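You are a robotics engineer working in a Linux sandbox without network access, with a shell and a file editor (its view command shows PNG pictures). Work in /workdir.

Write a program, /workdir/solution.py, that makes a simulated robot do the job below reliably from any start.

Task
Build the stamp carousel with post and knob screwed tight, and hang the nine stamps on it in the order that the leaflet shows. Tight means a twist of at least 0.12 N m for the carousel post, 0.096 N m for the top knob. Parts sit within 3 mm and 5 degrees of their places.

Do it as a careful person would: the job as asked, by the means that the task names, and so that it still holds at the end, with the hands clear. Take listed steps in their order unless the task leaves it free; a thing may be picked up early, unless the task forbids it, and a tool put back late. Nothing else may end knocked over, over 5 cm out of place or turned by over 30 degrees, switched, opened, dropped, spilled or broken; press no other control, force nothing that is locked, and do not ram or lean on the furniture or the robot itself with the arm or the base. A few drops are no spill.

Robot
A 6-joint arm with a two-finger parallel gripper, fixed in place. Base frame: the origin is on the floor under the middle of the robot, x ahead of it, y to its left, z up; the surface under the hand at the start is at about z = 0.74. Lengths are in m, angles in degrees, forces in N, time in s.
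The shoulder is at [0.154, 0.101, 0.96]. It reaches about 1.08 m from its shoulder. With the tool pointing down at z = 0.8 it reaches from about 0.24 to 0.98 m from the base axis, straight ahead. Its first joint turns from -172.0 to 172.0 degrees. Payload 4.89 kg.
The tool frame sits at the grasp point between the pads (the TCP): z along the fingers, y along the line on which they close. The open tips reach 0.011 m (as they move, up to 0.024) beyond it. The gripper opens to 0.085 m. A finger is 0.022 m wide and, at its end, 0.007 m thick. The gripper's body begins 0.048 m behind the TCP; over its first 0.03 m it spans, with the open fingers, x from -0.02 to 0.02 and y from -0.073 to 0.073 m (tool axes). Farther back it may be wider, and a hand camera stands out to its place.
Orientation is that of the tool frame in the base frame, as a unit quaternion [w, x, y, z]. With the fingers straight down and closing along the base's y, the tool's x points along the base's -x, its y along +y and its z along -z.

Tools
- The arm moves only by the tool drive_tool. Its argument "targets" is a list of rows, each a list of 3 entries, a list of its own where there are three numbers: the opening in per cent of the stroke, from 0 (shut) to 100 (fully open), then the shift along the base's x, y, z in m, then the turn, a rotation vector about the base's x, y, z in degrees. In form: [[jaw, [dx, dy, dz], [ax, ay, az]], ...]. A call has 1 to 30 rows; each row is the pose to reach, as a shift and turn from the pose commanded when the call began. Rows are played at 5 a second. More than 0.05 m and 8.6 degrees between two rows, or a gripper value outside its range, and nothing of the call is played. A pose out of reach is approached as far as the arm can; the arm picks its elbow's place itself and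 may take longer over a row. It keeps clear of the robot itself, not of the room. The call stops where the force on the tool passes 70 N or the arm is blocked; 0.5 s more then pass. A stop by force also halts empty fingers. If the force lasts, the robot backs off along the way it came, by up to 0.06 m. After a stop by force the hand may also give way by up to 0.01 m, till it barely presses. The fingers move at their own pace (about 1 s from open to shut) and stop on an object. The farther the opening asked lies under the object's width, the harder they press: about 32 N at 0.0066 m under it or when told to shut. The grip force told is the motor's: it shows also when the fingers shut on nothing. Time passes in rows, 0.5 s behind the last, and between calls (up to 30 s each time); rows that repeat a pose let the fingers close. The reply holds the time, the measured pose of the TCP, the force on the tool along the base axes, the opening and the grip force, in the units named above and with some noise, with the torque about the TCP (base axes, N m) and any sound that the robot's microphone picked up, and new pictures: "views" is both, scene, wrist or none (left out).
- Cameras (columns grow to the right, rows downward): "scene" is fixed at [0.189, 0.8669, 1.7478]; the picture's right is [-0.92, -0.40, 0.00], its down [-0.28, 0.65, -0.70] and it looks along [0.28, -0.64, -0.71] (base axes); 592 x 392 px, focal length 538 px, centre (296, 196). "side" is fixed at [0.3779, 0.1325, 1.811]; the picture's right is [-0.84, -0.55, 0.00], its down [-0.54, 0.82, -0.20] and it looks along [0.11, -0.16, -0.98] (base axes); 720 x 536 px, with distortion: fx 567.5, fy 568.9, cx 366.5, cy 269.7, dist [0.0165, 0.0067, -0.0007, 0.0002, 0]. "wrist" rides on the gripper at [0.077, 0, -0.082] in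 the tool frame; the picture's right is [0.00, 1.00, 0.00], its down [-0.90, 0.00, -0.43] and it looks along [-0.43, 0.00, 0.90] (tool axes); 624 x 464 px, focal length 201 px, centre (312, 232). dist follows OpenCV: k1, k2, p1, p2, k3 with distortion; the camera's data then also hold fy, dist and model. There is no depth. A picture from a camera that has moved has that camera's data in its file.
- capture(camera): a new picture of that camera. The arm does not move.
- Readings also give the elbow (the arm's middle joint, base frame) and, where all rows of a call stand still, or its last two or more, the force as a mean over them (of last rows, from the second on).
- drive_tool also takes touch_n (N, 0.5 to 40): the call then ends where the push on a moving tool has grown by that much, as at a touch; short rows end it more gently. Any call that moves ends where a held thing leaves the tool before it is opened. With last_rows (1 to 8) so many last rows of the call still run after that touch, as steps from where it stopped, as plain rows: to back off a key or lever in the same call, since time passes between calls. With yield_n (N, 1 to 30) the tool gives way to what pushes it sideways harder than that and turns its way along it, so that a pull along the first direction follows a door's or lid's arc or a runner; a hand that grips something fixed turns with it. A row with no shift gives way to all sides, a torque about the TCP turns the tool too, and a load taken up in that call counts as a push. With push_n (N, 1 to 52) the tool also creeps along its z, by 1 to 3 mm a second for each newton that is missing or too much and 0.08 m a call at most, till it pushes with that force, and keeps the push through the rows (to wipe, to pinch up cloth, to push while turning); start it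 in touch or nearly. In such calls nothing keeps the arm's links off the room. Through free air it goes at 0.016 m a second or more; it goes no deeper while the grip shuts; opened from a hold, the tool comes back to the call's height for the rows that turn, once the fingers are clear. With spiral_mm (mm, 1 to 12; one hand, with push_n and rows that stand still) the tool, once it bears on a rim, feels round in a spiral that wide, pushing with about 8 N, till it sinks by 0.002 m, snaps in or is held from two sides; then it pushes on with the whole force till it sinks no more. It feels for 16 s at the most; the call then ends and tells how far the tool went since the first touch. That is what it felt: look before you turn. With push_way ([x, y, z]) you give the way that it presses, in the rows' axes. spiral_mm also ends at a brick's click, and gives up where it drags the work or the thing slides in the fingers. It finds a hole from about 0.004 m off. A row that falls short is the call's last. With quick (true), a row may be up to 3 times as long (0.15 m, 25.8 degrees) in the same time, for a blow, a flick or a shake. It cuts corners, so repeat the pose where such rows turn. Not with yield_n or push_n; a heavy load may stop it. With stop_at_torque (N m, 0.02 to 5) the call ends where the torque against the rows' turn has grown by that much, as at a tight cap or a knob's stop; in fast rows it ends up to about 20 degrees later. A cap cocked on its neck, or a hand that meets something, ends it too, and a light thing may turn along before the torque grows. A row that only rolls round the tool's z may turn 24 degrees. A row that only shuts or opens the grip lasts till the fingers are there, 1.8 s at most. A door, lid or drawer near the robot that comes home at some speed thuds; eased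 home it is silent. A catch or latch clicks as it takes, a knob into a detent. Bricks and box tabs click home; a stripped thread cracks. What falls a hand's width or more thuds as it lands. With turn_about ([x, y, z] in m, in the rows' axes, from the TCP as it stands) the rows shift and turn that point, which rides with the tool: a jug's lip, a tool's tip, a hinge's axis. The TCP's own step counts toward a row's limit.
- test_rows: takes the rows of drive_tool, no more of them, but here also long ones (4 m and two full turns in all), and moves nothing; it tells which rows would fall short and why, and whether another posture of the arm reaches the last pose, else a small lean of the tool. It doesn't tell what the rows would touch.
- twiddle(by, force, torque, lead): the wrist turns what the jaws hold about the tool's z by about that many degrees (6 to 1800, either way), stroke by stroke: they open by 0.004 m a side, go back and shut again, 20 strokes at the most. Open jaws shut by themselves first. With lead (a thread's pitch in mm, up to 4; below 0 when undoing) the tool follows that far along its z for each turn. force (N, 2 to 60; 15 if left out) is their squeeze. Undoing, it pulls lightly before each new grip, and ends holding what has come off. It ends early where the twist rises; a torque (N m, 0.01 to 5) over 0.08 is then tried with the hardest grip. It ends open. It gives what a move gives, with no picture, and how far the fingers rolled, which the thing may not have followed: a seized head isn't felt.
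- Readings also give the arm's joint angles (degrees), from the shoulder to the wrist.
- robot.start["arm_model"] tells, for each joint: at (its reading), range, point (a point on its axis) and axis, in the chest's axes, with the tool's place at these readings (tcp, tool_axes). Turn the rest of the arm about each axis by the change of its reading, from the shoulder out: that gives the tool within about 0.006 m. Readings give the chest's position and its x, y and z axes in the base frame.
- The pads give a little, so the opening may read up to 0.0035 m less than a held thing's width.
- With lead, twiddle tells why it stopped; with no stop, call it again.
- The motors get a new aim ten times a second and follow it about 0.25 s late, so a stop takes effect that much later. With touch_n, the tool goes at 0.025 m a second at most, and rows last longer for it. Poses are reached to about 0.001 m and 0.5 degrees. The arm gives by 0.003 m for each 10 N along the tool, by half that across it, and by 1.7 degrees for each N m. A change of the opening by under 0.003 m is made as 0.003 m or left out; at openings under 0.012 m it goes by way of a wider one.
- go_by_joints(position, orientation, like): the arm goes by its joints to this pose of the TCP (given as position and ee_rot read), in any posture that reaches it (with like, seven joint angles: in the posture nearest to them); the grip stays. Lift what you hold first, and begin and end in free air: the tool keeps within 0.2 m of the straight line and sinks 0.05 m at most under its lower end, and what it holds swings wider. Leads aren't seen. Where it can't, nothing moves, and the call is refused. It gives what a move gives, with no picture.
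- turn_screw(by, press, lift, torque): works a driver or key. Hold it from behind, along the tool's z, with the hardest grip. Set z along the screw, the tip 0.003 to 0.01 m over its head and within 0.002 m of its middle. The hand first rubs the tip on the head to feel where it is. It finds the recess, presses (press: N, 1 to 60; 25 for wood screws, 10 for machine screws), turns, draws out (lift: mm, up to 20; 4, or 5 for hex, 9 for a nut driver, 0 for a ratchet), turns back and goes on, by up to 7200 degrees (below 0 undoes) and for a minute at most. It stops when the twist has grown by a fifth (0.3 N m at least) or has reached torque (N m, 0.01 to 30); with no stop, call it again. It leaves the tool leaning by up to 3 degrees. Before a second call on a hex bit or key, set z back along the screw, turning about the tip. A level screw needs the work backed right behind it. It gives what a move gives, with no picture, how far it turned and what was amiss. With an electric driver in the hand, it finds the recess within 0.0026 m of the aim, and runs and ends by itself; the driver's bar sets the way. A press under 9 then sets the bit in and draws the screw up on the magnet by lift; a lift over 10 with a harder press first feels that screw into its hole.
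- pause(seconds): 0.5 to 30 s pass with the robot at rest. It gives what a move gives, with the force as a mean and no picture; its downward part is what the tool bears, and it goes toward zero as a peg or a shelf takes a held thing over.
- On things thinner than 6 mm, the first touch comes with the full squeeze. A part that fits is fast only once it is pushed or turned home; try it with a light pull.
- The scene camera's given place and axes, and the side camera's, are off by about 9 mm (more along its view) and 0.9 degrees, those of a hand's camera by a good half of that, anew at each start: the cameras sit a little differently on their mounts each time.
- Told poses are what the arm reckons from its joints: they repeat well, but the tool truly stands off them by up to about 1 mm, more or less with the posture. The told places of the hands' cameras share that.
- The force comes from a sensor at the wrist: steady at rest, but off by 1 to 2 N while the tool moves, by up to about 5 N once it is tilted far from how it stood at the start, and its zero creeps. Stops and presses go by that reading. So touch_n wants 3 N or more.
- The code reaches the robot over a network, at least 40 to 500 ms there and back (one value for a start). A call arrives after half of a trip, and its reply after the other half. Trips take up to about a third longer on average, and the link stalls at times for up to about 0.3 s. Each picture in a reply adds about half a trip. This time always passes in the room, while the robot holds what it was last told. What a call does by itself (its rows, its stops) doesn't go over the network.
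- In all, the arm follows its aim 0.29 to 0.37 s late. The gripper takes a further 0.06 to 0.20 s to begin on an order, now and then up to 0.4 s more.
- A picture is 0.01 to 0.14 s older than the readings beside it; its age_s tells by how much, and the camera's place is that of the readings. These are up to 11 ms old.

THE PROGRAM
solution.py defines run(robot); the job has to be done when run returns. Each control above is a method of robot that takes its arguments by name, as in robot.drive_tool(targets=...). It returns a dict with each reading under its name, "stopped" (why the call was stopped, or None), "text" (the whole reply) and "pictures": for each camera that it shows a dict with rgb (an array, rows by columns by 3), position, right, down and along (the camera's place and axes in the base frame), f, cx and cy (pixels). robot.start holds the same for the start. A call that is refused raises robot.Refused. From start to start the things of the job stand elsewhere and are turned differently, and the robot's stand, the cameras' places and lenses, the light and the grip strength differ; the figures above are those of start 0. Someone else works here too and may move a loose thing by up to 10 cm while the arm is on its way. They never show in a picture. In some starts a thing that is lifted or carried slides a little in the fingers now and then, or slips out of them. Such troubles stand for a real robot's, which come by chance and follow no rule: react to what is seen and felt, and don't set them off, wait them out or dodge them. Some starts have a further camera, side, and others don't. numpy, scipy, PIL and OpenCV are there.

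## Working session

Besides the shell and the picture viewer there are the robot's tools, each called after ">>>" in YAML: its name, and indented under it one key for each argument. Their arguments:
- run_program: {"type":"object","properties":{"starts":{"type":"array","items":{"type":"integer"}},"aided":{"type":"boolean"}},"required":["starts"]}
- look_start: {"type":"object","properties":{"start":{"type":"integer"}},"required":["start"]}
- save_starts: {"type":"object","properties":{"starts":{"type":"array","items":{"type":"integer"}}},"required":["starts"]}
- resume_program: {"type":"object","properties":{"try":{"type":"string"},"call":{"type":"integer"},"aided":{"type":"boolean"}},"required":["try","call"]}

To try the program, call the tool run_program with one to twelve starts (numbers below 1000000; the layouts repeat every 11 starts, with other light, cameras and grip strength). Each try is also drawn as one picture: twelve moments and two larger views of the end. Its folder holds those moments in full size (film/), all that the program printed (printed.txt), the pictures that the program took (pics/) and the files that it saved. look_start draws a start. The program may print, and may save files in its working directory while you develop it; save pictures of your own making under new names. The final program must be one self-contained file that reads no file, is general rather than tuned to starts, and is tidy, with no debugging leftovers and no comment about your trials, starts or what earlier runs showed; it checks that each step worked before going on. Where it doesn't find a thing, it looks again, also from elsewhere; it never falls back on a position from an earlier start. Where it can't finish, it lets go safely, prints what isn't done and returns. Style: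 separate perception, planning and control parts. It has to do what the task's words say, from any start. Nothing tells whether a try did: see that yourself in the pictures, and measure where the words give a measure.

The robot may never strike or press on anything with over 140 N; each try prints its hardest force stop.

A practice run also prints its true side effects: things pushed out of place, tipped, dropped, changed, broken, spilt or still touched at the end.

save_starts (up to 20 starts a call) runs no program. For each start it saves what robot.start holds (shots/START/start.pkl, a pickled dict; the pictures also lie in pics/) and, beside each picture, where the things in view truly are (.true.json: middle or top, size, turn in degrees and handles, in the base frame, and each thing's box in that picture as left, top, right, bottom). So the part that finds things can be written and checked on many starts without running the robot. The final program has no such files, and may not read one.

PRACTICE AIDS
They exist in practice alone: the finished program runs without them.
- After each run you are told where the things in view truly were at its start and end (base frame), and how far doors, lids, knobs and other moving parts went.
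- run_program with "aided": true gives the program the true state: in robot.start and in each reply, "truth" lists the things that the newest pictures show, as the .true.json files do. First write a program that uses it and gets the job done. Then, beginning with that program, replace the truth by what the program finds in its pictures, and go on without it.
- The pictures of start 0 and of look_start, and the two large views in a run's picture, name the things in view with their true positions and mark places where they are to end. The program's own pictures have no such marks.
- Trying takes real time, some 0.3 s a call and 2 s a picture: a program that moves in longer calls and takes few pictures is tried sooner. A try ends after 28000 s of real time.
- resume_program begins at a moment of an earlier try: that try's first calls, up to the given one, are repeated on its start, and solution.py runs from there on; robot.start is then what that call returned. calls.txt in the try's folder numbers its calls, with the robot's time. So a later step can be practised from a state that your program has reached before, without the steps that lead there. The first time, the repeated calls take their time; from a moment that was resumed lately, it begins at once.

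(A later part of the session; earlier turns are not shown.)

>>> run_program:
  starts: [93,94,95,96,97,98,99,100,101,102,103]

```text
start 93: the program ran to its end; ended at 1145 s after 400 calls; force stops 0; side effects: none; picture: runs/031_start93/film.png
truly, at the start (base frame, m): spacer tube middle [0.494, 0.1, 0.781], turned -139.0 degrees; large slotted disc middle [0.683, 0.152, 0.756], turned -90.0 degrees; red wooden stamp middle [0.487, -0.226, 0.78], turned -72.0 degrees; orange wooden stamp middle [0.524, 0.156, 0.78], turned -94.0 degrees; yellow wooden stamp middle [0.664, -0.45, 0.753], turned 11.0 degrees; green wooden stamp middle [0.563, 0.266, 0.78], turned 167.0 degrees; blue wooden stamp middle [0.545, 0.001, 0.78], turned 26.0 degrees; small slotted disc middle [0.524, -0.39, 0.756], turned 46.0 degrees; pink wooden stamp middle [0.552, 0.066, 0.78], turned 52.0 degrees; purple wooden stamp middle [0.784, -0.31, 0.78], turned -105.0 degrees; teal wooden stamp middle [0.772, -0.116, 0.78], turned -92.0 degrees; white wooden stamp middle [0.695, 0.29, 0.78], turned -65.0 degrees; carousel post middle [0.742, -0.163, 0.835], turned -90.0 degrees; top knob middle [0.543, -0.167, 0.759], turned 90.0 degrees; carousel foot middle [0.647, -0.048, 0.761], turned -90.0 degrees; green work board middle [0.637, -0.048, 0.748], turned -90.0 degrees
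truly, at the end (base frame, m): spacer tube middle [0.647, -0.048, 0.883], turned -140.0 degrees; large slotted disc middle [0.647, -0.047, 0.838], turned 54.0 degrees; red wooden stamp middle [0.577, -0.047, 0.819], turned -131.0 degrees; orange wooden stamp middle [0.625, -0.114, 0.819], turned -169.0 degrees; yellow wooden stamp middle [0.704, -0.089, 0.819], turned 156.0 degrees; green wooden stamp middle [0.705, -0.007, 0.819], turned 95.0 degrees; blue wooden stamp middle [0.626, 0.019, 0.819], turned -47.0 degrees; small slotted disc middle [0.647, -0.048, 0.928], turned 90.0 degrees; pink wooden stamp middle [0.601, -0.048, 0.909], turned -36.0 degrees; purple wooden stamp middle [0.647, -0.095, 0.909], turned -15.0 degrees; teal wooden stamp middle [0.693, -0.048, 0.909], turned 164.0 degrees; white wooden stamp middle [0.647, -0.001, 0.909], turned -109.0 degrees; carousel post middle [0.647, -0.047, 0.857], turned -96.0 degrees; top knob middle [0.647, -0.047, 0.952], turned 45.0 degrees; carousel foot middle [0.647, -0.047, 0.761], turned -91.0 degrees; green work board middle [0.637, -0.048, 0.748], turned -90.0 degrees
The carousel is built and all nine stamps hang on it.

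start 94: the program ran to its end; ended at 1084 s after 371 calls; force stops 0; side effects: none; picture: runs/031_start94/film.png
truly, at the start (base frame, m): spacer tube middle [0.862, 0.042, 0.781], turned -90.0 degrees; large slotted disc middle [0.817, 0.19, 0.756], turned -4.0 degrees; red wooden stamp middle [0.662, -0.151, 0.78], turned -149.0 degrees; orange wooden stamp middle [0.61, 0.172, 0.78], turned 23.0 degrees; yellow wooden stamp middle [0.862, -0.11, 0.78], turned -36.0 degrees; green wooden stamp middle [0.818, 0.06, 0.78], turned -113.0 degrees; blue wooden stamp middle [0.658, -0.257, 0.78], turned 59.0 degrees; small slotted disc middle [0.787, -0.273, 0.756], turned -90.0 degrees; pink wooden stamp middle [0.658, 0.198, 0.78], turned -2.0 degrees; purple wooden stamp middle [0.586, -0.334, 0.78], turned 71.0 degrees; teal wooden stamp middle [0.65, -0.01, 0.78], turned -158.0 degrees; white wooden stamp middle [0.695, 0.27, 0.78], turned -90.0 degrees; carousel post middle [0.842, -0.163, 0.835], turned -90.0 degrees; top knob middle [0.874, -0.393, 0.759], turned -145.0 degrees
truly, at the end (base frame, m): spacer tube middle [0.748, -0.049, 0.883], turned -101.0 degrees; large slotted disc middle [0.747, -0.049, 0.838], turned 126.0 degrees; red wooden stamp middle [0.678, -0.049, 0.819], turned 149.0 degrees; orange wooden stamp middle [0.726, -0.115, 0.819], turned -72.0 degrees; yellow wooden stamp middle [0.805, -0.09, 0.819], turned 152.0 degrees; green wooden stamp middle [0.804, -0.007, 0.819], turned -153.0 degrees; blue wooden stamp middle [0.726, 0.018, 0.819], turned 17.0 degrees; small slotted disc middle [0.748, -0.048, 0.928], turned -90.0 degrees; pink wooden stamp middle [0.701, -0.049, 0.909], turned -97.0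 degrees; purple wooden stamp middle [0.748, -0.095, 0.909], turned 160.0 degrees; teal wooden stamp middle [0.794, -0.048, 0.909], turned 102.0 degrees; white wooden stamp middle [0.748, -0.002, 0.909], turned -124.0 degrees; carousel post middle [0.748, -0.049, 0.857], turned -76.0 degrees; top knob middle [0.748, -0.049, 0.952], turned -145.0 degrees; carousel foot middle [0.748, -0.049, 0.761], turned -91.0 degrees; green work board middle [0.737, -0.048, 0.748], turned -90.0 degrees
The carousel is built and all nine stamps hang on it.

start 95: the program ran to its end; ended at 1544 s after 490 calls; force stops 0; side effects: none; picture: runs/031_start95/film.png
truly, at the start (base frame, m): spacer tube middle [0.854, 0.139, 0.781], turned -171.0 degrees; large slotted disc middle [0.788, 0.31, 0.756], turned -71.0 degrees; red wooden stamp middle [0.836, -0.349, 0.753], turned -170.0 degrees; orange wooden stamp middle [0.597, 0.202, 0.78], turned -35.0 degrees; yellow wooden stamp middle [0.632, -0.086, 0.78], turned 116.0 degrees; green wooden stamp middle [0.627, 0.347, 0.78], turned -90.0 degrees; blue wooden stamp middle [0.72, -0.352, 0.753], turned -177.0 degrees; small slotted disc middle [0.749, -0.201, 0.756], turned -6.0 degrees; pink wooden stamp middle [0.631, 0.269, 0.78], turned -114.0 degrees; purple wooden stamp middle [0.656, -0.342, 0.753], turned -2.0 degrees; teal wooden stamp middle [0.619, 0.045, 0.78], turned -98.0 degrees; white wooden stamp middle [0.625, 0.111, 0.78], turned 32.0 degrees; carousel post middle [0.842, -0.063, 0.835], turned -90.0 degrees; top knob middle [0.867, 0.03, 0.759], turned -21.0 degrees; carousel foot middle [0.747, 0.052, 0.761], turned -90.0 degrees; green work board middle [0.737, 0.052, 0.748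], turned -90.0 degrees
truly, at the end (base frame, m): spacer tube middle [0.746, 0.051, 0.883], turned -155.0 degrees; large slotted disc middle [0.747, 0.052, 0.838], turned -19.0 degrees; red wooden stamp middle [0.677, 0.053, 0.819], turned -168.0 degrees; orange wooden stamp middle [0.724, -0.015, 0.819], turned -98.0 degrees; yellow wooden stamp middle [0.803, 0.009, 0.819], turned 37.0 degrees; green wooden stamp middle [0.804, 0.091, 0.819], turned -150.0 degrees; blue wooden stamp middle [0.726, 0.118, 0.819], turned -151.0 degrees; small slotted disc middle [0.747, 0.052, 0.928], turned 1.0 degrees; pink wooden stamp middle [0.701, 0.051, 0.909], turned -24.0 degrees; purple wooden stamp middle [0.748, 0.005, 0.909], turned -13.0 degrees; teal wooden stamp middle [0.794, 0.052, 0.909], turned 173.0 degrees; white wooden stamp middle [0.747, 0.098, 0.909], turned 123.0 degrees; carousel post middle [0.747, 0.051, 0.857], turned -91.0 degrees; top knob middle [0.747, 0.051, 0.952], turned 42.0 degrees; carousel foot middle [0.747, 0.051, 0.761], turned -91.0 degrees; green work board middle [0.737, 0.052, 0.748], turned -90.0 degrees
knob: the fingers did not close on it.
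The carousel is built and all nine stamps hang on it.

start 96: the program ran to its end; ended at 1301 s after 426 calls; force stops 0; side effects: none; picture: runs/031_start96/film.png
truly, at the start (base frame, m): spacer tube middle [0.862, 0.042, 0.781], turned -90.0 degrees; large slotted disc middle [0.783, 0.152, 0.756], turned -90.0 degrees; red wooden stamp middle [0.591, -0.169, 0.78], turned 169.0 degrees; orange wooden stamp middle [0.608, 0.051, 0.78], turned -60.0 degrees; yellow wooden stamp middle [0.679, -0.184, 0.78], turned 149.0 degrees; green wooden stamp middle [0.657, 0.079, 0.78], turned 104.0 degrees; blue wooden stamp middle [0.597, -0.002, 0.78], turned -146.0 degrees; small slotted disc middle [0.787, -0.273, 0.756], turned -90.0 degrees; pink wooden stamp middle [0.663, 0.132, 0.78], turned 73.0 degrees; purple wooden stamp middle [0.844, -0.451, 0.753], turned 6.0 degrees; teal wooden stamp middle [0.885, -0.179, 0.78], turned -29.0 degrees; white wooden stamp middle [0.81, 0.354, 0.753], turned -179.0 degrees; carousel post middle [0.842, -0.163, 0.835], turned -90.0 degrees; top knob middle [0.639, -0.378, 0.759], turned 106.0 degrees
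truly, at the end (base frame, m): spacer tube middle [0.747, -0.049, 0.883], turned -106.0 degrees; large slotted disc middle [0.748, -0.049, 0.838], turned -89.0 degrees; red wooden stamp middle [0.677, -0.05, 0.819], turned 109.0 degrees; orange wooden stamp middle [0.726, -0.116, 0.819], turned -123.0 degrees; yellow wooden stamp middle [0.804, -0.09, 0.819], turned 68.0 degrees; green wooden stamp middle [0.804, -0.008, 0.819], turned 78.0 degrees; blue wooden stamp middle [0.725, 0.017, 0.819], turned 27.0 degrees; small slotted disc middle [0.748, -0.049, 0.928], turned -90.0 degrees; pink wooden stamp middle [0.702, -0.05, 0.909], turned 167.0 degrees; purple wooden stamp middle [0.747, -0.096, 0.909], turned -77.0 degrees; teal wooden stamp middle [0.793, -0.049, 0.909], turned -122.0 degrees; white wooden stamp middle [0.748, -0.003, 0.909], turned 165.0 degrees; carousel post middle [0.747, -0.049, 0.857], turned -121.0 degrees; top knob middle [0.747, -0.049, 0.952], turned 106.0 degrees; carousel foot middle [0.747, -0.049, 0.761], turned -91.0 degrees; green work board middle [0.737, -0.048, 0.748], turned -90.0 degrees
The carousel is built and all nine stamps hang on it.

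start 97: the program ran to its end; ended at 1210 s after 418 calls; force stops 0; side effects: none; picture: runs/031_start97/film.png
truly, at the start (base frame, m): spacer tube middle [0.862, 0.042, 0.781], turned -90.0 degrees; large slotted disc middle [0.783, 0.152, 0.756], turned -90.0 degrees; red wooden stamp middle [0.632, -0.084, 0.78], turned -39.0 degrees; orange wooden stamp middle [0.638, 0.042, 0.78], turned -41.0 degrees; yellow wooden stamp middle [0.679, -0.337, 0.78], turned -101.0 degrees; green wooden stamp middle [0.627, 0.247, 0.78], turned -90.0 degrees; blue wooden stamp middle [0.871, -0.008, 0.78], turned -2.0 degrees; small slotted disc middle [0.834, -0.259, 0.756], turned 1.0 degrees; pink wooden stamp middle [0.612, 0.142, 0.78], turned 169.0 degrees; purple wooden stamp middle [0.69, -0.243, 0.78], turned -85.0 degrees; teal wooden stamp middle [0.588, 0.093, 0.78], turned 83.0 degrees; white wooden stamp middle [0.669, 0.346, 0.753], turned 3.0 degrees; carousel post middle [0.842, -0.163, 0.835], turned -90.0 degrees; top knob middle [0.889, -0.384, 0.759], turned 106.0 degrees
truly, at the end (base frame, m): spacer tube middle [0.747, -0.049, 0.883], turned -108.0 degrees; large slotted disc middle [0.748, -0.048, 0.838], turned -91.0 degrees; red wooden stamp middle [0.677, -0.047, 0.819], turned -121.0 degrees; orange wooden stamp middle [0.724, -0.114, 0.819], turned -104.0 degrees; yellow wooden stamp middle [0.803, -0.09, 0.819], turned 175.0 degrees; green wooden stamp middle [0.805, -0.008, 0.819], turned -116.0 degrees; blue wooden stamp middle [0.727, 0.019, 0.819], turned -118.0 degrees; small slotted disc middle [0.747, -0.048, 0.928], turned -1.0 degrees; pink wooden stamp middle [0.701, -0.048, 0.909], turned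 77.0 degrees; purple wooden stamp middle [0.746, -0.095, 0.909], turned 5.0 degrees; teal wooden stamp middle [0.794, -0.049, 0.909], turned -8.0 degrees; white wooden stamp middle [0.748, -0.002, 0.909], turned 12.0 degrees; carousel post middle [0.747, -0.048, 0.857], turned -91.0 degrees; top knob middle [0.747, -0.048, 0.952], turned 101.0 degrees; carousel foot middle [0.747, -0.048, 0.761], turned -91.0 degrees; green work board middle [0.737, -0.048, 0.748], turned -90.0 degrees
The carousel is built and all nine stamps hang on it.

start 98: the program ran to its end; ended at 1386 s after 396 calls; force stops 0; side effects: none; picture: runs/031_start98/film.png
truly, at the start (base frame, m): spacer tube middle [0.912, -0.008, 0.781], turned -90.0 degrees; large slotted disc middle [0.833, 0.102, 0.756], turned -90.0 degrees; red wooden stamp middle [0.92, -0.287, 0.78], turned -24.0 degrees; orange wooden stamp middle [0.712, 0.029, 0.78], turned -146.0 degrees; yellow wooden stamp middle [0.659, -0.301, 0.78], turned 99.0 degrees; green wooden stamp middle [0.649, 0.216, 0.78], turned -115.0 degrees; blue wooden stamp middle [0.908, -0.433, 0.78], turned -84.0 degrees; small slotted disc middle [0.784, -0.268, 0.756], turned -6.0 degrees; pink wooden stamp middle [0.668, 0.15, 0.78], turned -36.0 degrees; purple wooden stamp middle [0.688, -0.231, 0.78], turned -84.0 degrees; teal wooden stamp middle [0.672, -0.177, 0.78], turned -163.0 degrees; white wooden stamp middle [0.741, 0.234, 0.78], turned 24.0 degrees; carousel post middle [0.892, -0.213, 0.835], turned -90.0 degrees; top knob middle [0.935, -0.366, 0.759], turned -79.0 degrees; carousel foot middle [0.797, -0.098, 0.761], turned -90.0 degrees; green work board middle [0.787, -0.098, 0.748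], turned -90.0 degrees
truly, at the end (base frame, m): spacer tube middle [0.797, -0.098, 0.883], turned -108.0 degrees; large slotted disc middle [0.797, -0.098, 0.838], turned -92.0 degrees; red wooden stamp middle [0.727, -0.096, 0.819], turned -80.0 degrees; orange wooden stamp middle [0.773, -0.165, 0.819], turned 151.0 degrees; yellow wooden stamp middle [0.852, -0.141, 0.819], turned 17.0 degrees; green wooden stamp middle [0.854, -0.059, 0.819], turned -140.0 degrees; blue wooden stamp middle [0.777, -0.031, 0.819], turned 70.0 degrees; small slotted disc middle [0.797, -0.098, 0.928], turned 0.0 degrees; pink wooden stamp middle [0.75, -0.098, 0.909], turned -125.0 degrees; purple wooden stamp middle [0.797, -0.144, 0.909], turned -174.0 degrees; teal wooden stamp middle [0.842, -0.097, 0.909], turned 123.0 degrees; white wooden stamp middle [0.797, -0.051, 0.909], turned -21.0 degrees; carousel post middle [0.797, -0.098, 0.857], turned -76.0 degrees; top knob middle [0.797, -0.098, 0.952], turned -165.0 degrees; carousel foot middle [0.797, -0.098, 0.761], turned -91.0 degrees; green work board middle [0.787, -0.098, 0.748], turned -90.0 degrees
The carousel is built and all nine stamps hang on it.

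start 99: the program ran to its end; ended at 1813 s after 482 calls; force stops 0; side effects: none; picture: runs/031_start99/film.png
truly, at the start (base frame, m): spacer tube middle [0.712, 0.092, 0.781], turned -90.0 degrees; large slotted disc middle [0.633, 0.202, 0.756], turned -90.0 degrees; red wooden stamp middle [0.557, -0.108, 0.78], turned 58.0 degrees; orange wooden stamp middle [0.497, 0.116, 0.78], turned 59.0 degrees; yellow wooden stamp middle [0.703, -0.398, 0.753], turned 177.0 degrees; green wooden stamp middle [0.494, 0.282, 0.78], turned -44.0 degrees; blue wooden stamp middle [0.44, 0.064, 0.78], turned -36.0 degrees; small slotted disc middle [0.637, -0.223, 0.756], turned -90.0 degrees; pink wooden stamp middle [0.517, 0.221, 0.78], turned 25.0 degrees; purple wooden stamp middle [0.467, -0.27, 0.78], turned -5.0 degrees; teal wooden stamp middle [0.499, -0.078, 0.78], turned -98.0 degrees; white wooden stamp middle [0.435, 0.35, 0.78], turned -32.0 degrees; carousel post middle [0.692, -0.113, 0.835], turned -90.0 degrees; top knob middle [0.653, -0.371, 0.753], turned -159.0 degrees; carousel foot middle [0.597, 0.002, 0.761], turned -90.0 degrees; green work board middle [0.587, 0.002, 0.748], turned -90.0 degrees
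truly, at the end (base frame, m): spacer tube middle [0.598, 0.002, 0.883], turned -104.0 degrees; large slotted disc middle [0.598, 0.003, 0.838], turned -91.0 degrees; red wooden stamp middle [0.528, 0.004, 0.819], turned -17.0 degrees; orange wooden stamp middle [0.575, -0.064, 0.819], turned -5.0 degrees; yellow wooden stamp middle [0.654, -0.039, 0.819], turned 62.0 degrees; green wooden stamp middle [0.655, 0.043, 0.819], turned -68.0 degrees; blue wooden stamp middle [0.577, 0.07, 0.819], turned 131.0 degrees; small slotted disc middle [0.598, 0.003, 0.928], turned -89.0 degrees; pink wooden stamp middle [0.551, 0.003, 0.909], turned -60.0 degrees; purple wooden stamp middle [0.598, -0.043, 0.909], turned 84.0 degrees; teal wooden stamp middle [0.644, 0.003, 0.909], turned 172.0 degrees; white wooden stamp middle [0.597, 0.049, 0.909], turned 15.0 degrees; carousel post middle [0.598, 0.003, 0.857], turned -78.0 degrees; top knob middle [0.598, 0.003, 0.952], turned -98.0 degrees; carousel foot middle [0.598, 0.003, 0.761], turned -92.0 degrees; green work board middle [0.587, 0.002, 0.748], turned -90.0 degrees
post: its thread does not draw tight: it turns on and on.
The carousel is built and all nine stamps hang on it.

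start 100: the program ran to its end; ended at 1185 s after 407 calls; force stops 0; side effects: none; picture: runs/031_start100/film.png
truly, at the start (base frame, m): spacer tube middle [0.812, -0.008, 0.781], turned -90.0 degrees; large slotted disc middle [0.733, 0.102, 0.756], turned -90.0 degrees; red wooden stamp middle [0.807, -0.436, 0.78], turned 59.0 degrees; orange wooden stamp middle [0.616, 0.001, 0.78], turned -39.0 degrees; yellow wooden stamp middle [0.618, -0.217, 0.78], turned -64.0 degrees; green wooden stamp middle [0.577, 0.197, 0.78], turned -90.0 degrees; blue wooden stamp middle [0.543, -0.211, 0.78], turned -96.0 degrees; small slotted disc middle [0.737, -0.323, 0.756], turned -90.0 degrees; pink wooden stamp middle [0.597, 0.139, 0.78], turned 31.0 degrees; purple wooden stamp middle [0.831, -0.316, 0.78], turned 2.0 degrees; teal wooden stamp middle [0.602, -0.1, 0.78], turned 74.0 degrees; white wooden stamp middle [0.536, 0.145, 0.78], turned 61.0 degrees; carousel post middle [0.792, -0.213, 0.835], turned -90.0 degrees; top knob middle [0.747, -0.431, 0.759], turned 116.0 degrees; carousel foot middle [0.697, -0.098, 0.761], turned -90.0 degrees; green work board middle [0.687, -0.098, 0.748], turned -90.0 degrees
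truly, at the end (base frame, m): spacer tube middle [0.697, -0.097, 0.883], turned -106.0 degrees; large slotted disc middle [0.697, -0.096, 0.838], turned -19.0 degrees; red wooden stamp middle [0.627, -0.096, 0.819], turned 0.0 degrees; orange wooden stamp middle [0.675, -0.163, 0.819], turned -89.0 degrees; yellow wooden stamp middle [0.753, -0.139, 0.819], turned -143.0 degrees; green wooden stamp middle [0.754, -0.057, 0.819], turned -113.0 degrees; blue wooden stamp middle [0.676, -0.03, 0.819], turned -106.0 degrees; small slotted disc middle [0.697, -0.097, 0.928], turned -91.0 degrees; pink wooden stamp middle [0.65, -0.096, 0.909], turned -15.0 degrees; purple wooden stamp middle [0.696, -0.144, 0.909], turned 91.0 degrees; teal wooden stamp middle [0.743, -0.098, 0.909], turned -17.0 degrees; white wooden stamp middle [0.698, -0.05, 0.909], turned 15.0 degrees; carousel post middle [0.697, -0.097, 0.857], turned -89.0 degrees; top knob middle [0.697, -0.097, 0.952], turned 118.0 degrees; carousel foot middle [0.697, -0.097, 0.761], turned -91.0 degrees; green work board middle [0.687, -0.098, 0.748], turned -90.0 degrees
small disc: the fingers did not close on it.
The carousel is built and all nine stamps hang on it.

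start 101: the program ran to its end; ended at 1216 s after 373 calls; force stops 0; side effects: none; picture: runs/031_start101/film.png
truly, at the start (base frame, m): spacer tube middle [0.58, -0.012, 0.781], turned -80.0 degrees; large slotted disc middle [0.683, 0.102, 0.756], turned -90.0 degrees; red wooden stamp middle [0.485, -0.336, 0.78], turned 100.0 degrees; orange wooden stamp middle [0.511, 0.013, 0.78], turned -4.0 degrees; yellow wooden stamp middle [0.595, -0.269, 0.78], turned -22.0 degrees; green wooden stamp middle [0.527, 0.197, 0.78], turned -90.0 degrees; blue wooden stamp middle [0.791, -0.271, 0.78], turned 59.0 degrees; small slotted disc middle [0.687, -0.323, 0.756], turned -90.0 degrees; pink wooden stamp middle [0.517, 0.073, 0.78], turned -160.0 degrees; purple wooden stamp middle [0.56, -0.339, 0.78], turned 15.0 degrees; teal wooden stamp middle [0.519, -0.215, 0.78], turned 156.0 degrees; white wooden stamp middle [0.604, 0.243, 0.78], turned -177.0 degrees; carousel post middle [0.742, -0.213, 0.835], turned -90.0 degrees; top knob middle [0.773, -0.098, 0.759], turned 154.0 degrees; carousel foot middle [0.647, -0.098, 0.761], turned -90.0 degrees; green work board middle [0.637, -0.098, 0.748], turned -90.0 degrees
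truly, at the end (base frame, m): spacer tube middle [0.647, -0.098, 0.883], turned -77.0 degrees; large slotted disc middle [0.647, -0.098, 0.838], turned -90.0 degrees; red wooden stamp middle [0.577, -0.098, 0.819], turned 26.0 degrees; orange wooden stamp middle [0.625, -0.165, 0.819], turned -71.0 degrees; yellow wooden stamp middle [0.703, -0.139, 0.819], turned -103.0 degrees; green wooden stamp middle [0.703, -0.057, 0.819], turned -154.0 degrees; blue wooden stamp middle [0.625, -0.032, 0.819], turned -102.0 degrees; small slotted disc middle [0.647, -0.098, 0.928], turned -91.0 degrees; pink wooden stamp middle [0.6, -0.097, 0.909], turned 153.0 degrees; purple wooden stamp middle [0.646, -0.145, 0.909], turned 103.0 degrees; teal wooden stamp middle [0.693, -0.1, 0.909], turned 62.0 degrees; white wooden stamp middle [0.648, -0.052, 0.909], turned 139.0 degrees; carousel post middle [0.647, -0.098, 0.857], turned -76.0 degrees; top knob middle [0.647, -0.098, 0.952], turned 109.0 degrees; carousel foot middle [0.647, -0.098, 0.761], turned -91.0 degrees; green work board middle [0.637, -0.098, 0.748], turned -90.0 degrees
The carousel is built and all nine stamps hang on it.

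start 102: the program ran to its end; ended at 1197 s after 375 calls; force stops 0; side effects: none; picture: runs/031_start102/film.png
truly, at the start (base frame, m): spacer tube middle [0.641, 0.104, 0.781], turned -158.0 degrees; large slotted disc middle [0.792, 0.217, 0.756], turned -138.0 degrees; red wooden stamp middle [0.885, -0.119, 0.78], turned 111.0 degrees; orange wooden stamp middle [0.647, 0.054, 0.78], turned 149.0 degrees; yellow wooden stamp middle [0.65, -0.115, 0.78], turned 109.0 degrees; green wooden stamp middle [0.602, 0.247, 0.78], turned 176.0 degrees; blue wooden stamp middle [0.595, -0.17, 0.78], turned 168.0 degrees; small slotted disc middle [0.704, -0.216, 0.756], turned -12.0 degrees; pink wooden stamp middle [0.593, 0.145, 0.78], turned -137.0 degrees; purple wooden stamp middle [0.732, -0.336, 0.78], turned 155.0 degrees; teal wooden stamp middle [0.6, -0.291, 0.78], turned -134.0 degrees; white wooden stamp middle [0.6, 0.295, 0.78], turned 92.0 degrees; carousel post middle [0.842, -0.163, 0.835], turned -90.0 degrees; top knob middle [0.881, -0.32, 0.759], turned 14.0 degrees; carousel foot middle [0.747, -0.048, 0.761], turned -90.0 degrees; green work board middle [0.737, -0.048, 0.748], turned -90.0 degrees
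truly, at the end (base frame, m): spacer tube middle [0.746, -0.048, 0.883], turned -158.0 degrees; large slotted disc middle [0.746, -0.048, 0.838], turned -162.0 degrees; red wooden stamp middle [0.676, -0.047, 0.819], turned 51.0 degrees; orange wooden stamp middle [0.724, -0.114, 0.819], turned 82.0 degrees; yellow wooden stamp middle [0.803, -0.089, 0.819], turned 14.0 degrees; green wooden stamp middle [0.803, -0.007, 0.819], turned 109.0 degrees; blue wooden stamp middle [0.725, 0.019, 0.819], turned 6.0 degrees; small slotted disc middle [0.746, -0.048, 0.928], turned -1.0 degrees; pink wooden stamp middle [0.701, -0.047, 0.909], turned -49.0 degrees; purple wooden stamp middle [0.745, -0.094, 0.909], turned -125.0 degrees; teal wooden stamp middle [0.792, -0.049, 0.909], turned 146.0 degrees; white wooden stamp middle [0.746, -0.002, 0.909], turned 30.0 degrees; carousel post middle [0.747, -0.048, 0.857], turned -91.0 degrees; top knob middle [0.747, -0.048, 0.952], turned -1.0 degrees; carousel foot middle [0.747, -0.048, 0.761], turned -91.0 degrees; green work board middle [0.737, -0.048, 0.748], turned -90.0 degrees
white stamp: it slipped out of the fingers.
The carousel is built and all nine stamps hang on it.

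start 103: the program ran to its end; ended at 1138 s after 371 calls; force stops 0; side effects: none; picture: runs/031_start103/film.png
truly, at the start (base frame, m): spacer tube middle [0.523, 0.273, 0.781], turned -42.0 degrees; large slotted disc middle [0.683, 0.252, 0.756], turned -90.0 degrees; red wooden stamp middle [0.486, -0.06, 0.78], turned -114.0 degrees; orange wooden stamp middle [0.537, 0.217, 0.78], turned -90.0 degrees; yellow wooden stamp middle [0.57, -0.045, 0.78], turned -117.0 degrees; green wooden stamp middle [0.527, 0.347, 0.78], turned -90.0 degrees; blue wooden stamp middle [0.759, 0.088, 0.78], turned -79.0 degrees; small slotted disc middle [0.648, -0.271, 0.756], turned -60.0 degrees; pink wooden stamp middle [0.515, 0.128, 0.78], turned 33.0 degrees; purple wooden stamp middle [0.523, -0.291, 0.78], turned -137.0 degrees; teal wooden stamp middle [0.493, 0.037, 0.78], turned -169.0 degrees; white wooden stamp middle [0.622, 0.393, 0.78], turned 165.0 degrees; carousel post middle [0.742, -0.063, 0.835], turned -90.0 degrees; top knob middle [0.781, -0.32, 0.753], turned 66.0 degrees; carousel foot middle [0.647, 0.052, 0.761], turned -90.0 degrees; green work board middle [0.637, 0.052, 0.748], turned -90.0 degrees
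truly, at the end (base frame, m): spacer tube middle [0.646, 0.052, 0.883], turned -42.0 degrees; large slotted disc middle [0.647, 0.052, 0.838], turned -18.0 degrees; red wooden stamp middle [0.577, 0.052, 0.819], turned 169.0 degrees; orange wooden stamp middle [0.625, -0.015, 0.819], turned -152.0 degrees; yellow wooden stamp middle [0.703, 0.011, 0.819], turned 160.0 degrees; green wooden stamp middle [0.703, 0.093, 0.819], turned -158.0 degrees; blue wooden stamp middle [0.625, 0.118, 0.819], turned -77.0 degrees; small slotted disc middle [0.647, 0.052, 0.928], turned -91.0 degrees; pink wooden stamp middle [0.6, 0.053, 0.909], turned -57.0 degrees; purple wooden stamp middle [0.646, 0.006, 0.909], turned -48.0 degrees; teal wooden stamp middle [0.692, 0.051, 0.909], turned 101.0 degrees; white wooden stamp middle [0.648, 0.098, 0.909], turned 119.0 degrees; carousel post middle [0.647, 0.052, 0.857], turned -90.0 degrees; top knob middle [0.647, 0.052, 0.952], turned 110.0 degrees; carousel foot middle [0.647, 0.052, 0.761], turned -90.0 degrees; green work board middle [0.637, 0.052, 0.748], turned -90.0 degrees
The carousel is built and all nine stamps hang on it.
```

```bash
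cd /workdir && ls runs/031_start99 && cat runs/031_start99/printed.txt | head -30 && sed -n 1,140p runs/031_start99/calls.txt | cut -c1-200
```

```text
calls.txt
film
film.png
pics
printed.txt
solution.py
post: its thread does not draw tight: it turns on and on.
The carousel is built and all nine stamps hang on it.
1 2.8 s drive_tool
2 3.7 s drive_tool
3 7.1 s drive_tool
4 8.0 s drive_tool
5 10.9 s drive_tool
6 11.8 s drive_tool
7 15.0 s drive_tool
8 15.9 s drive_tool
9 18.9 s drive_tool
10 19.8 s drive_tool
11 24.8 s drive_tool
12 25.9 s drive_tool
13 26.8 s drive_tool
14 31.1 s drive_tool
15 32.0 s drive_tool
16 36.4 s drive_tool
17 37.3 s drive_tool
18 41.5 s drive_tool
19 42.4 s drive_tool
20 62.9 s drive_tool
21 63.8 s drive_tool
22 66.1 s drive_tool
23 67.4 s drive_tool
24 68.7 s drive_tool
25 72.7 s drive_tool
26 74.6 s drive_tool
27 79.3 s drive_tool
28 80.2 s drive_tool
29 82.4 s drive_tool
30 83.7 s drive_tool
31 85.0 s drive_tool
32 86.8 s drive_tool
33 93.5 s drive_tool
34 94.7 s drive_tool
35 96.4 s drive_tool
36 101.3 s drive_tool
37 103.4 s drive_tool
38 143.3 s twiddle
39 144.6 s drive_tool
40 145.9 s drive_tool
41 147.2 s drive_tool
42 187.2 s twiddle
43 188.5 s drive_tool
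44 189.8 s drive_tool
45 191.1 s drive_tool
46 250.7 s twiddle
47 252.0 s drive_tool
48 253.3 s drive_tool
49 254.6 s drive_tool
50 296.2 s twiddle
51 297.6 s drive_tool
52 339.2 s twiddle
53 340.5 s drive_tool
54 341.8 s drive_tool
55 343.1 s drive_tool
56 385.7 s twiddle
57 387.0 s drive_tool
58 388.3 s drive_tool
59 389.6 s drive_tool
60 432.1 s twiddle
61 433.4 s drive_tool
62 434.8 s drive_tool
63 436.1 s drive_tool
64 478.1 s twiddle
65 479.6 s drive_tool
66 481.5 s drive_tool
67 482.4 s drive_tool
68 484.2 s drive_tool
69 489.1 s drive_tool
70 491.0 s drive_tool
71 491.9 s drive_tool
72 496.1 s drive_tool
73 497.0 s drive_tool
74 501.4 s drive_tool
75 502.3 s drive_tool
76 506.5 s drive_tool
77 507.4 s drive_tool
78 512.4 s drive_tool
79 513.7 s drive_tool
80 514.6 s drive_tool
81 518.8 s drive_tool
82 519.7 s drive_tool
83 522.9 s drive_tool
84 524.8 s drive_tool
85 579.1 s twiddle
86 580.4 s drive_tool
87 581.7 s drive_tool
88 583.0 s drive_tool
89 637.1 s twiddle
90 638.4 s drive_tool
91 639.7 s drive_tool
92 641.0 s drive_tool
93 694.5 s twiddle
94 695.8 s drive_tool
95 760.6 s twiddle
96 761.9 s drive_tool
97 763.2 s drive_tool
98 764.5 s drive_tool
99 795.7 s twiddle
100 797.2 s drive_tool
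101 799.1 s drive_tool
102 800.0 s drive_tool
103 805.3 s drive_tool
104 807.0 s drive_tool
105 808.3 s drive_tool
106 809.6 s drive_tool
107 810.9 s drive_tool
108 814.8 s drive_tool
109 816.5 s drive_tool
110 818.9 s drive_tool
111 820.4 s drive_tool
112 821.9 s drive_tool
113 823.4 s drive_tool
114 824.9 s drive_tool
115 826.4 s drive_tool
116 827.9 s drive_tool
117 829.5 s drive_tool
118 831.0 s drive_tool
119 832.5 s drive_tool
120 834.0 s drive_tool
121 835.5 s drive_tool
122 838.1 s drive_tool
123 840.0 s drive_tool
124 844.9 s drive_tool
125 847.2 s drive_tool
126 848.1 s drive_tool
127 852.4 s drive_tool
128 853.3 s drive_tool
129 857.7 s drive_tool
130 858.6 s drive_tool
131 862.8 s drive_tool
132 863.7 s drive_tool
133 867.0 s drive_tool
134 867.9 s drive_tool
135 869.7 s drive_tool
136 871.0 s drive_tool
137 872.3 s drive_tool
138 876.2 s drive_tool
139 878.1 s drive_tool
140 881.3 s drive_tool
```

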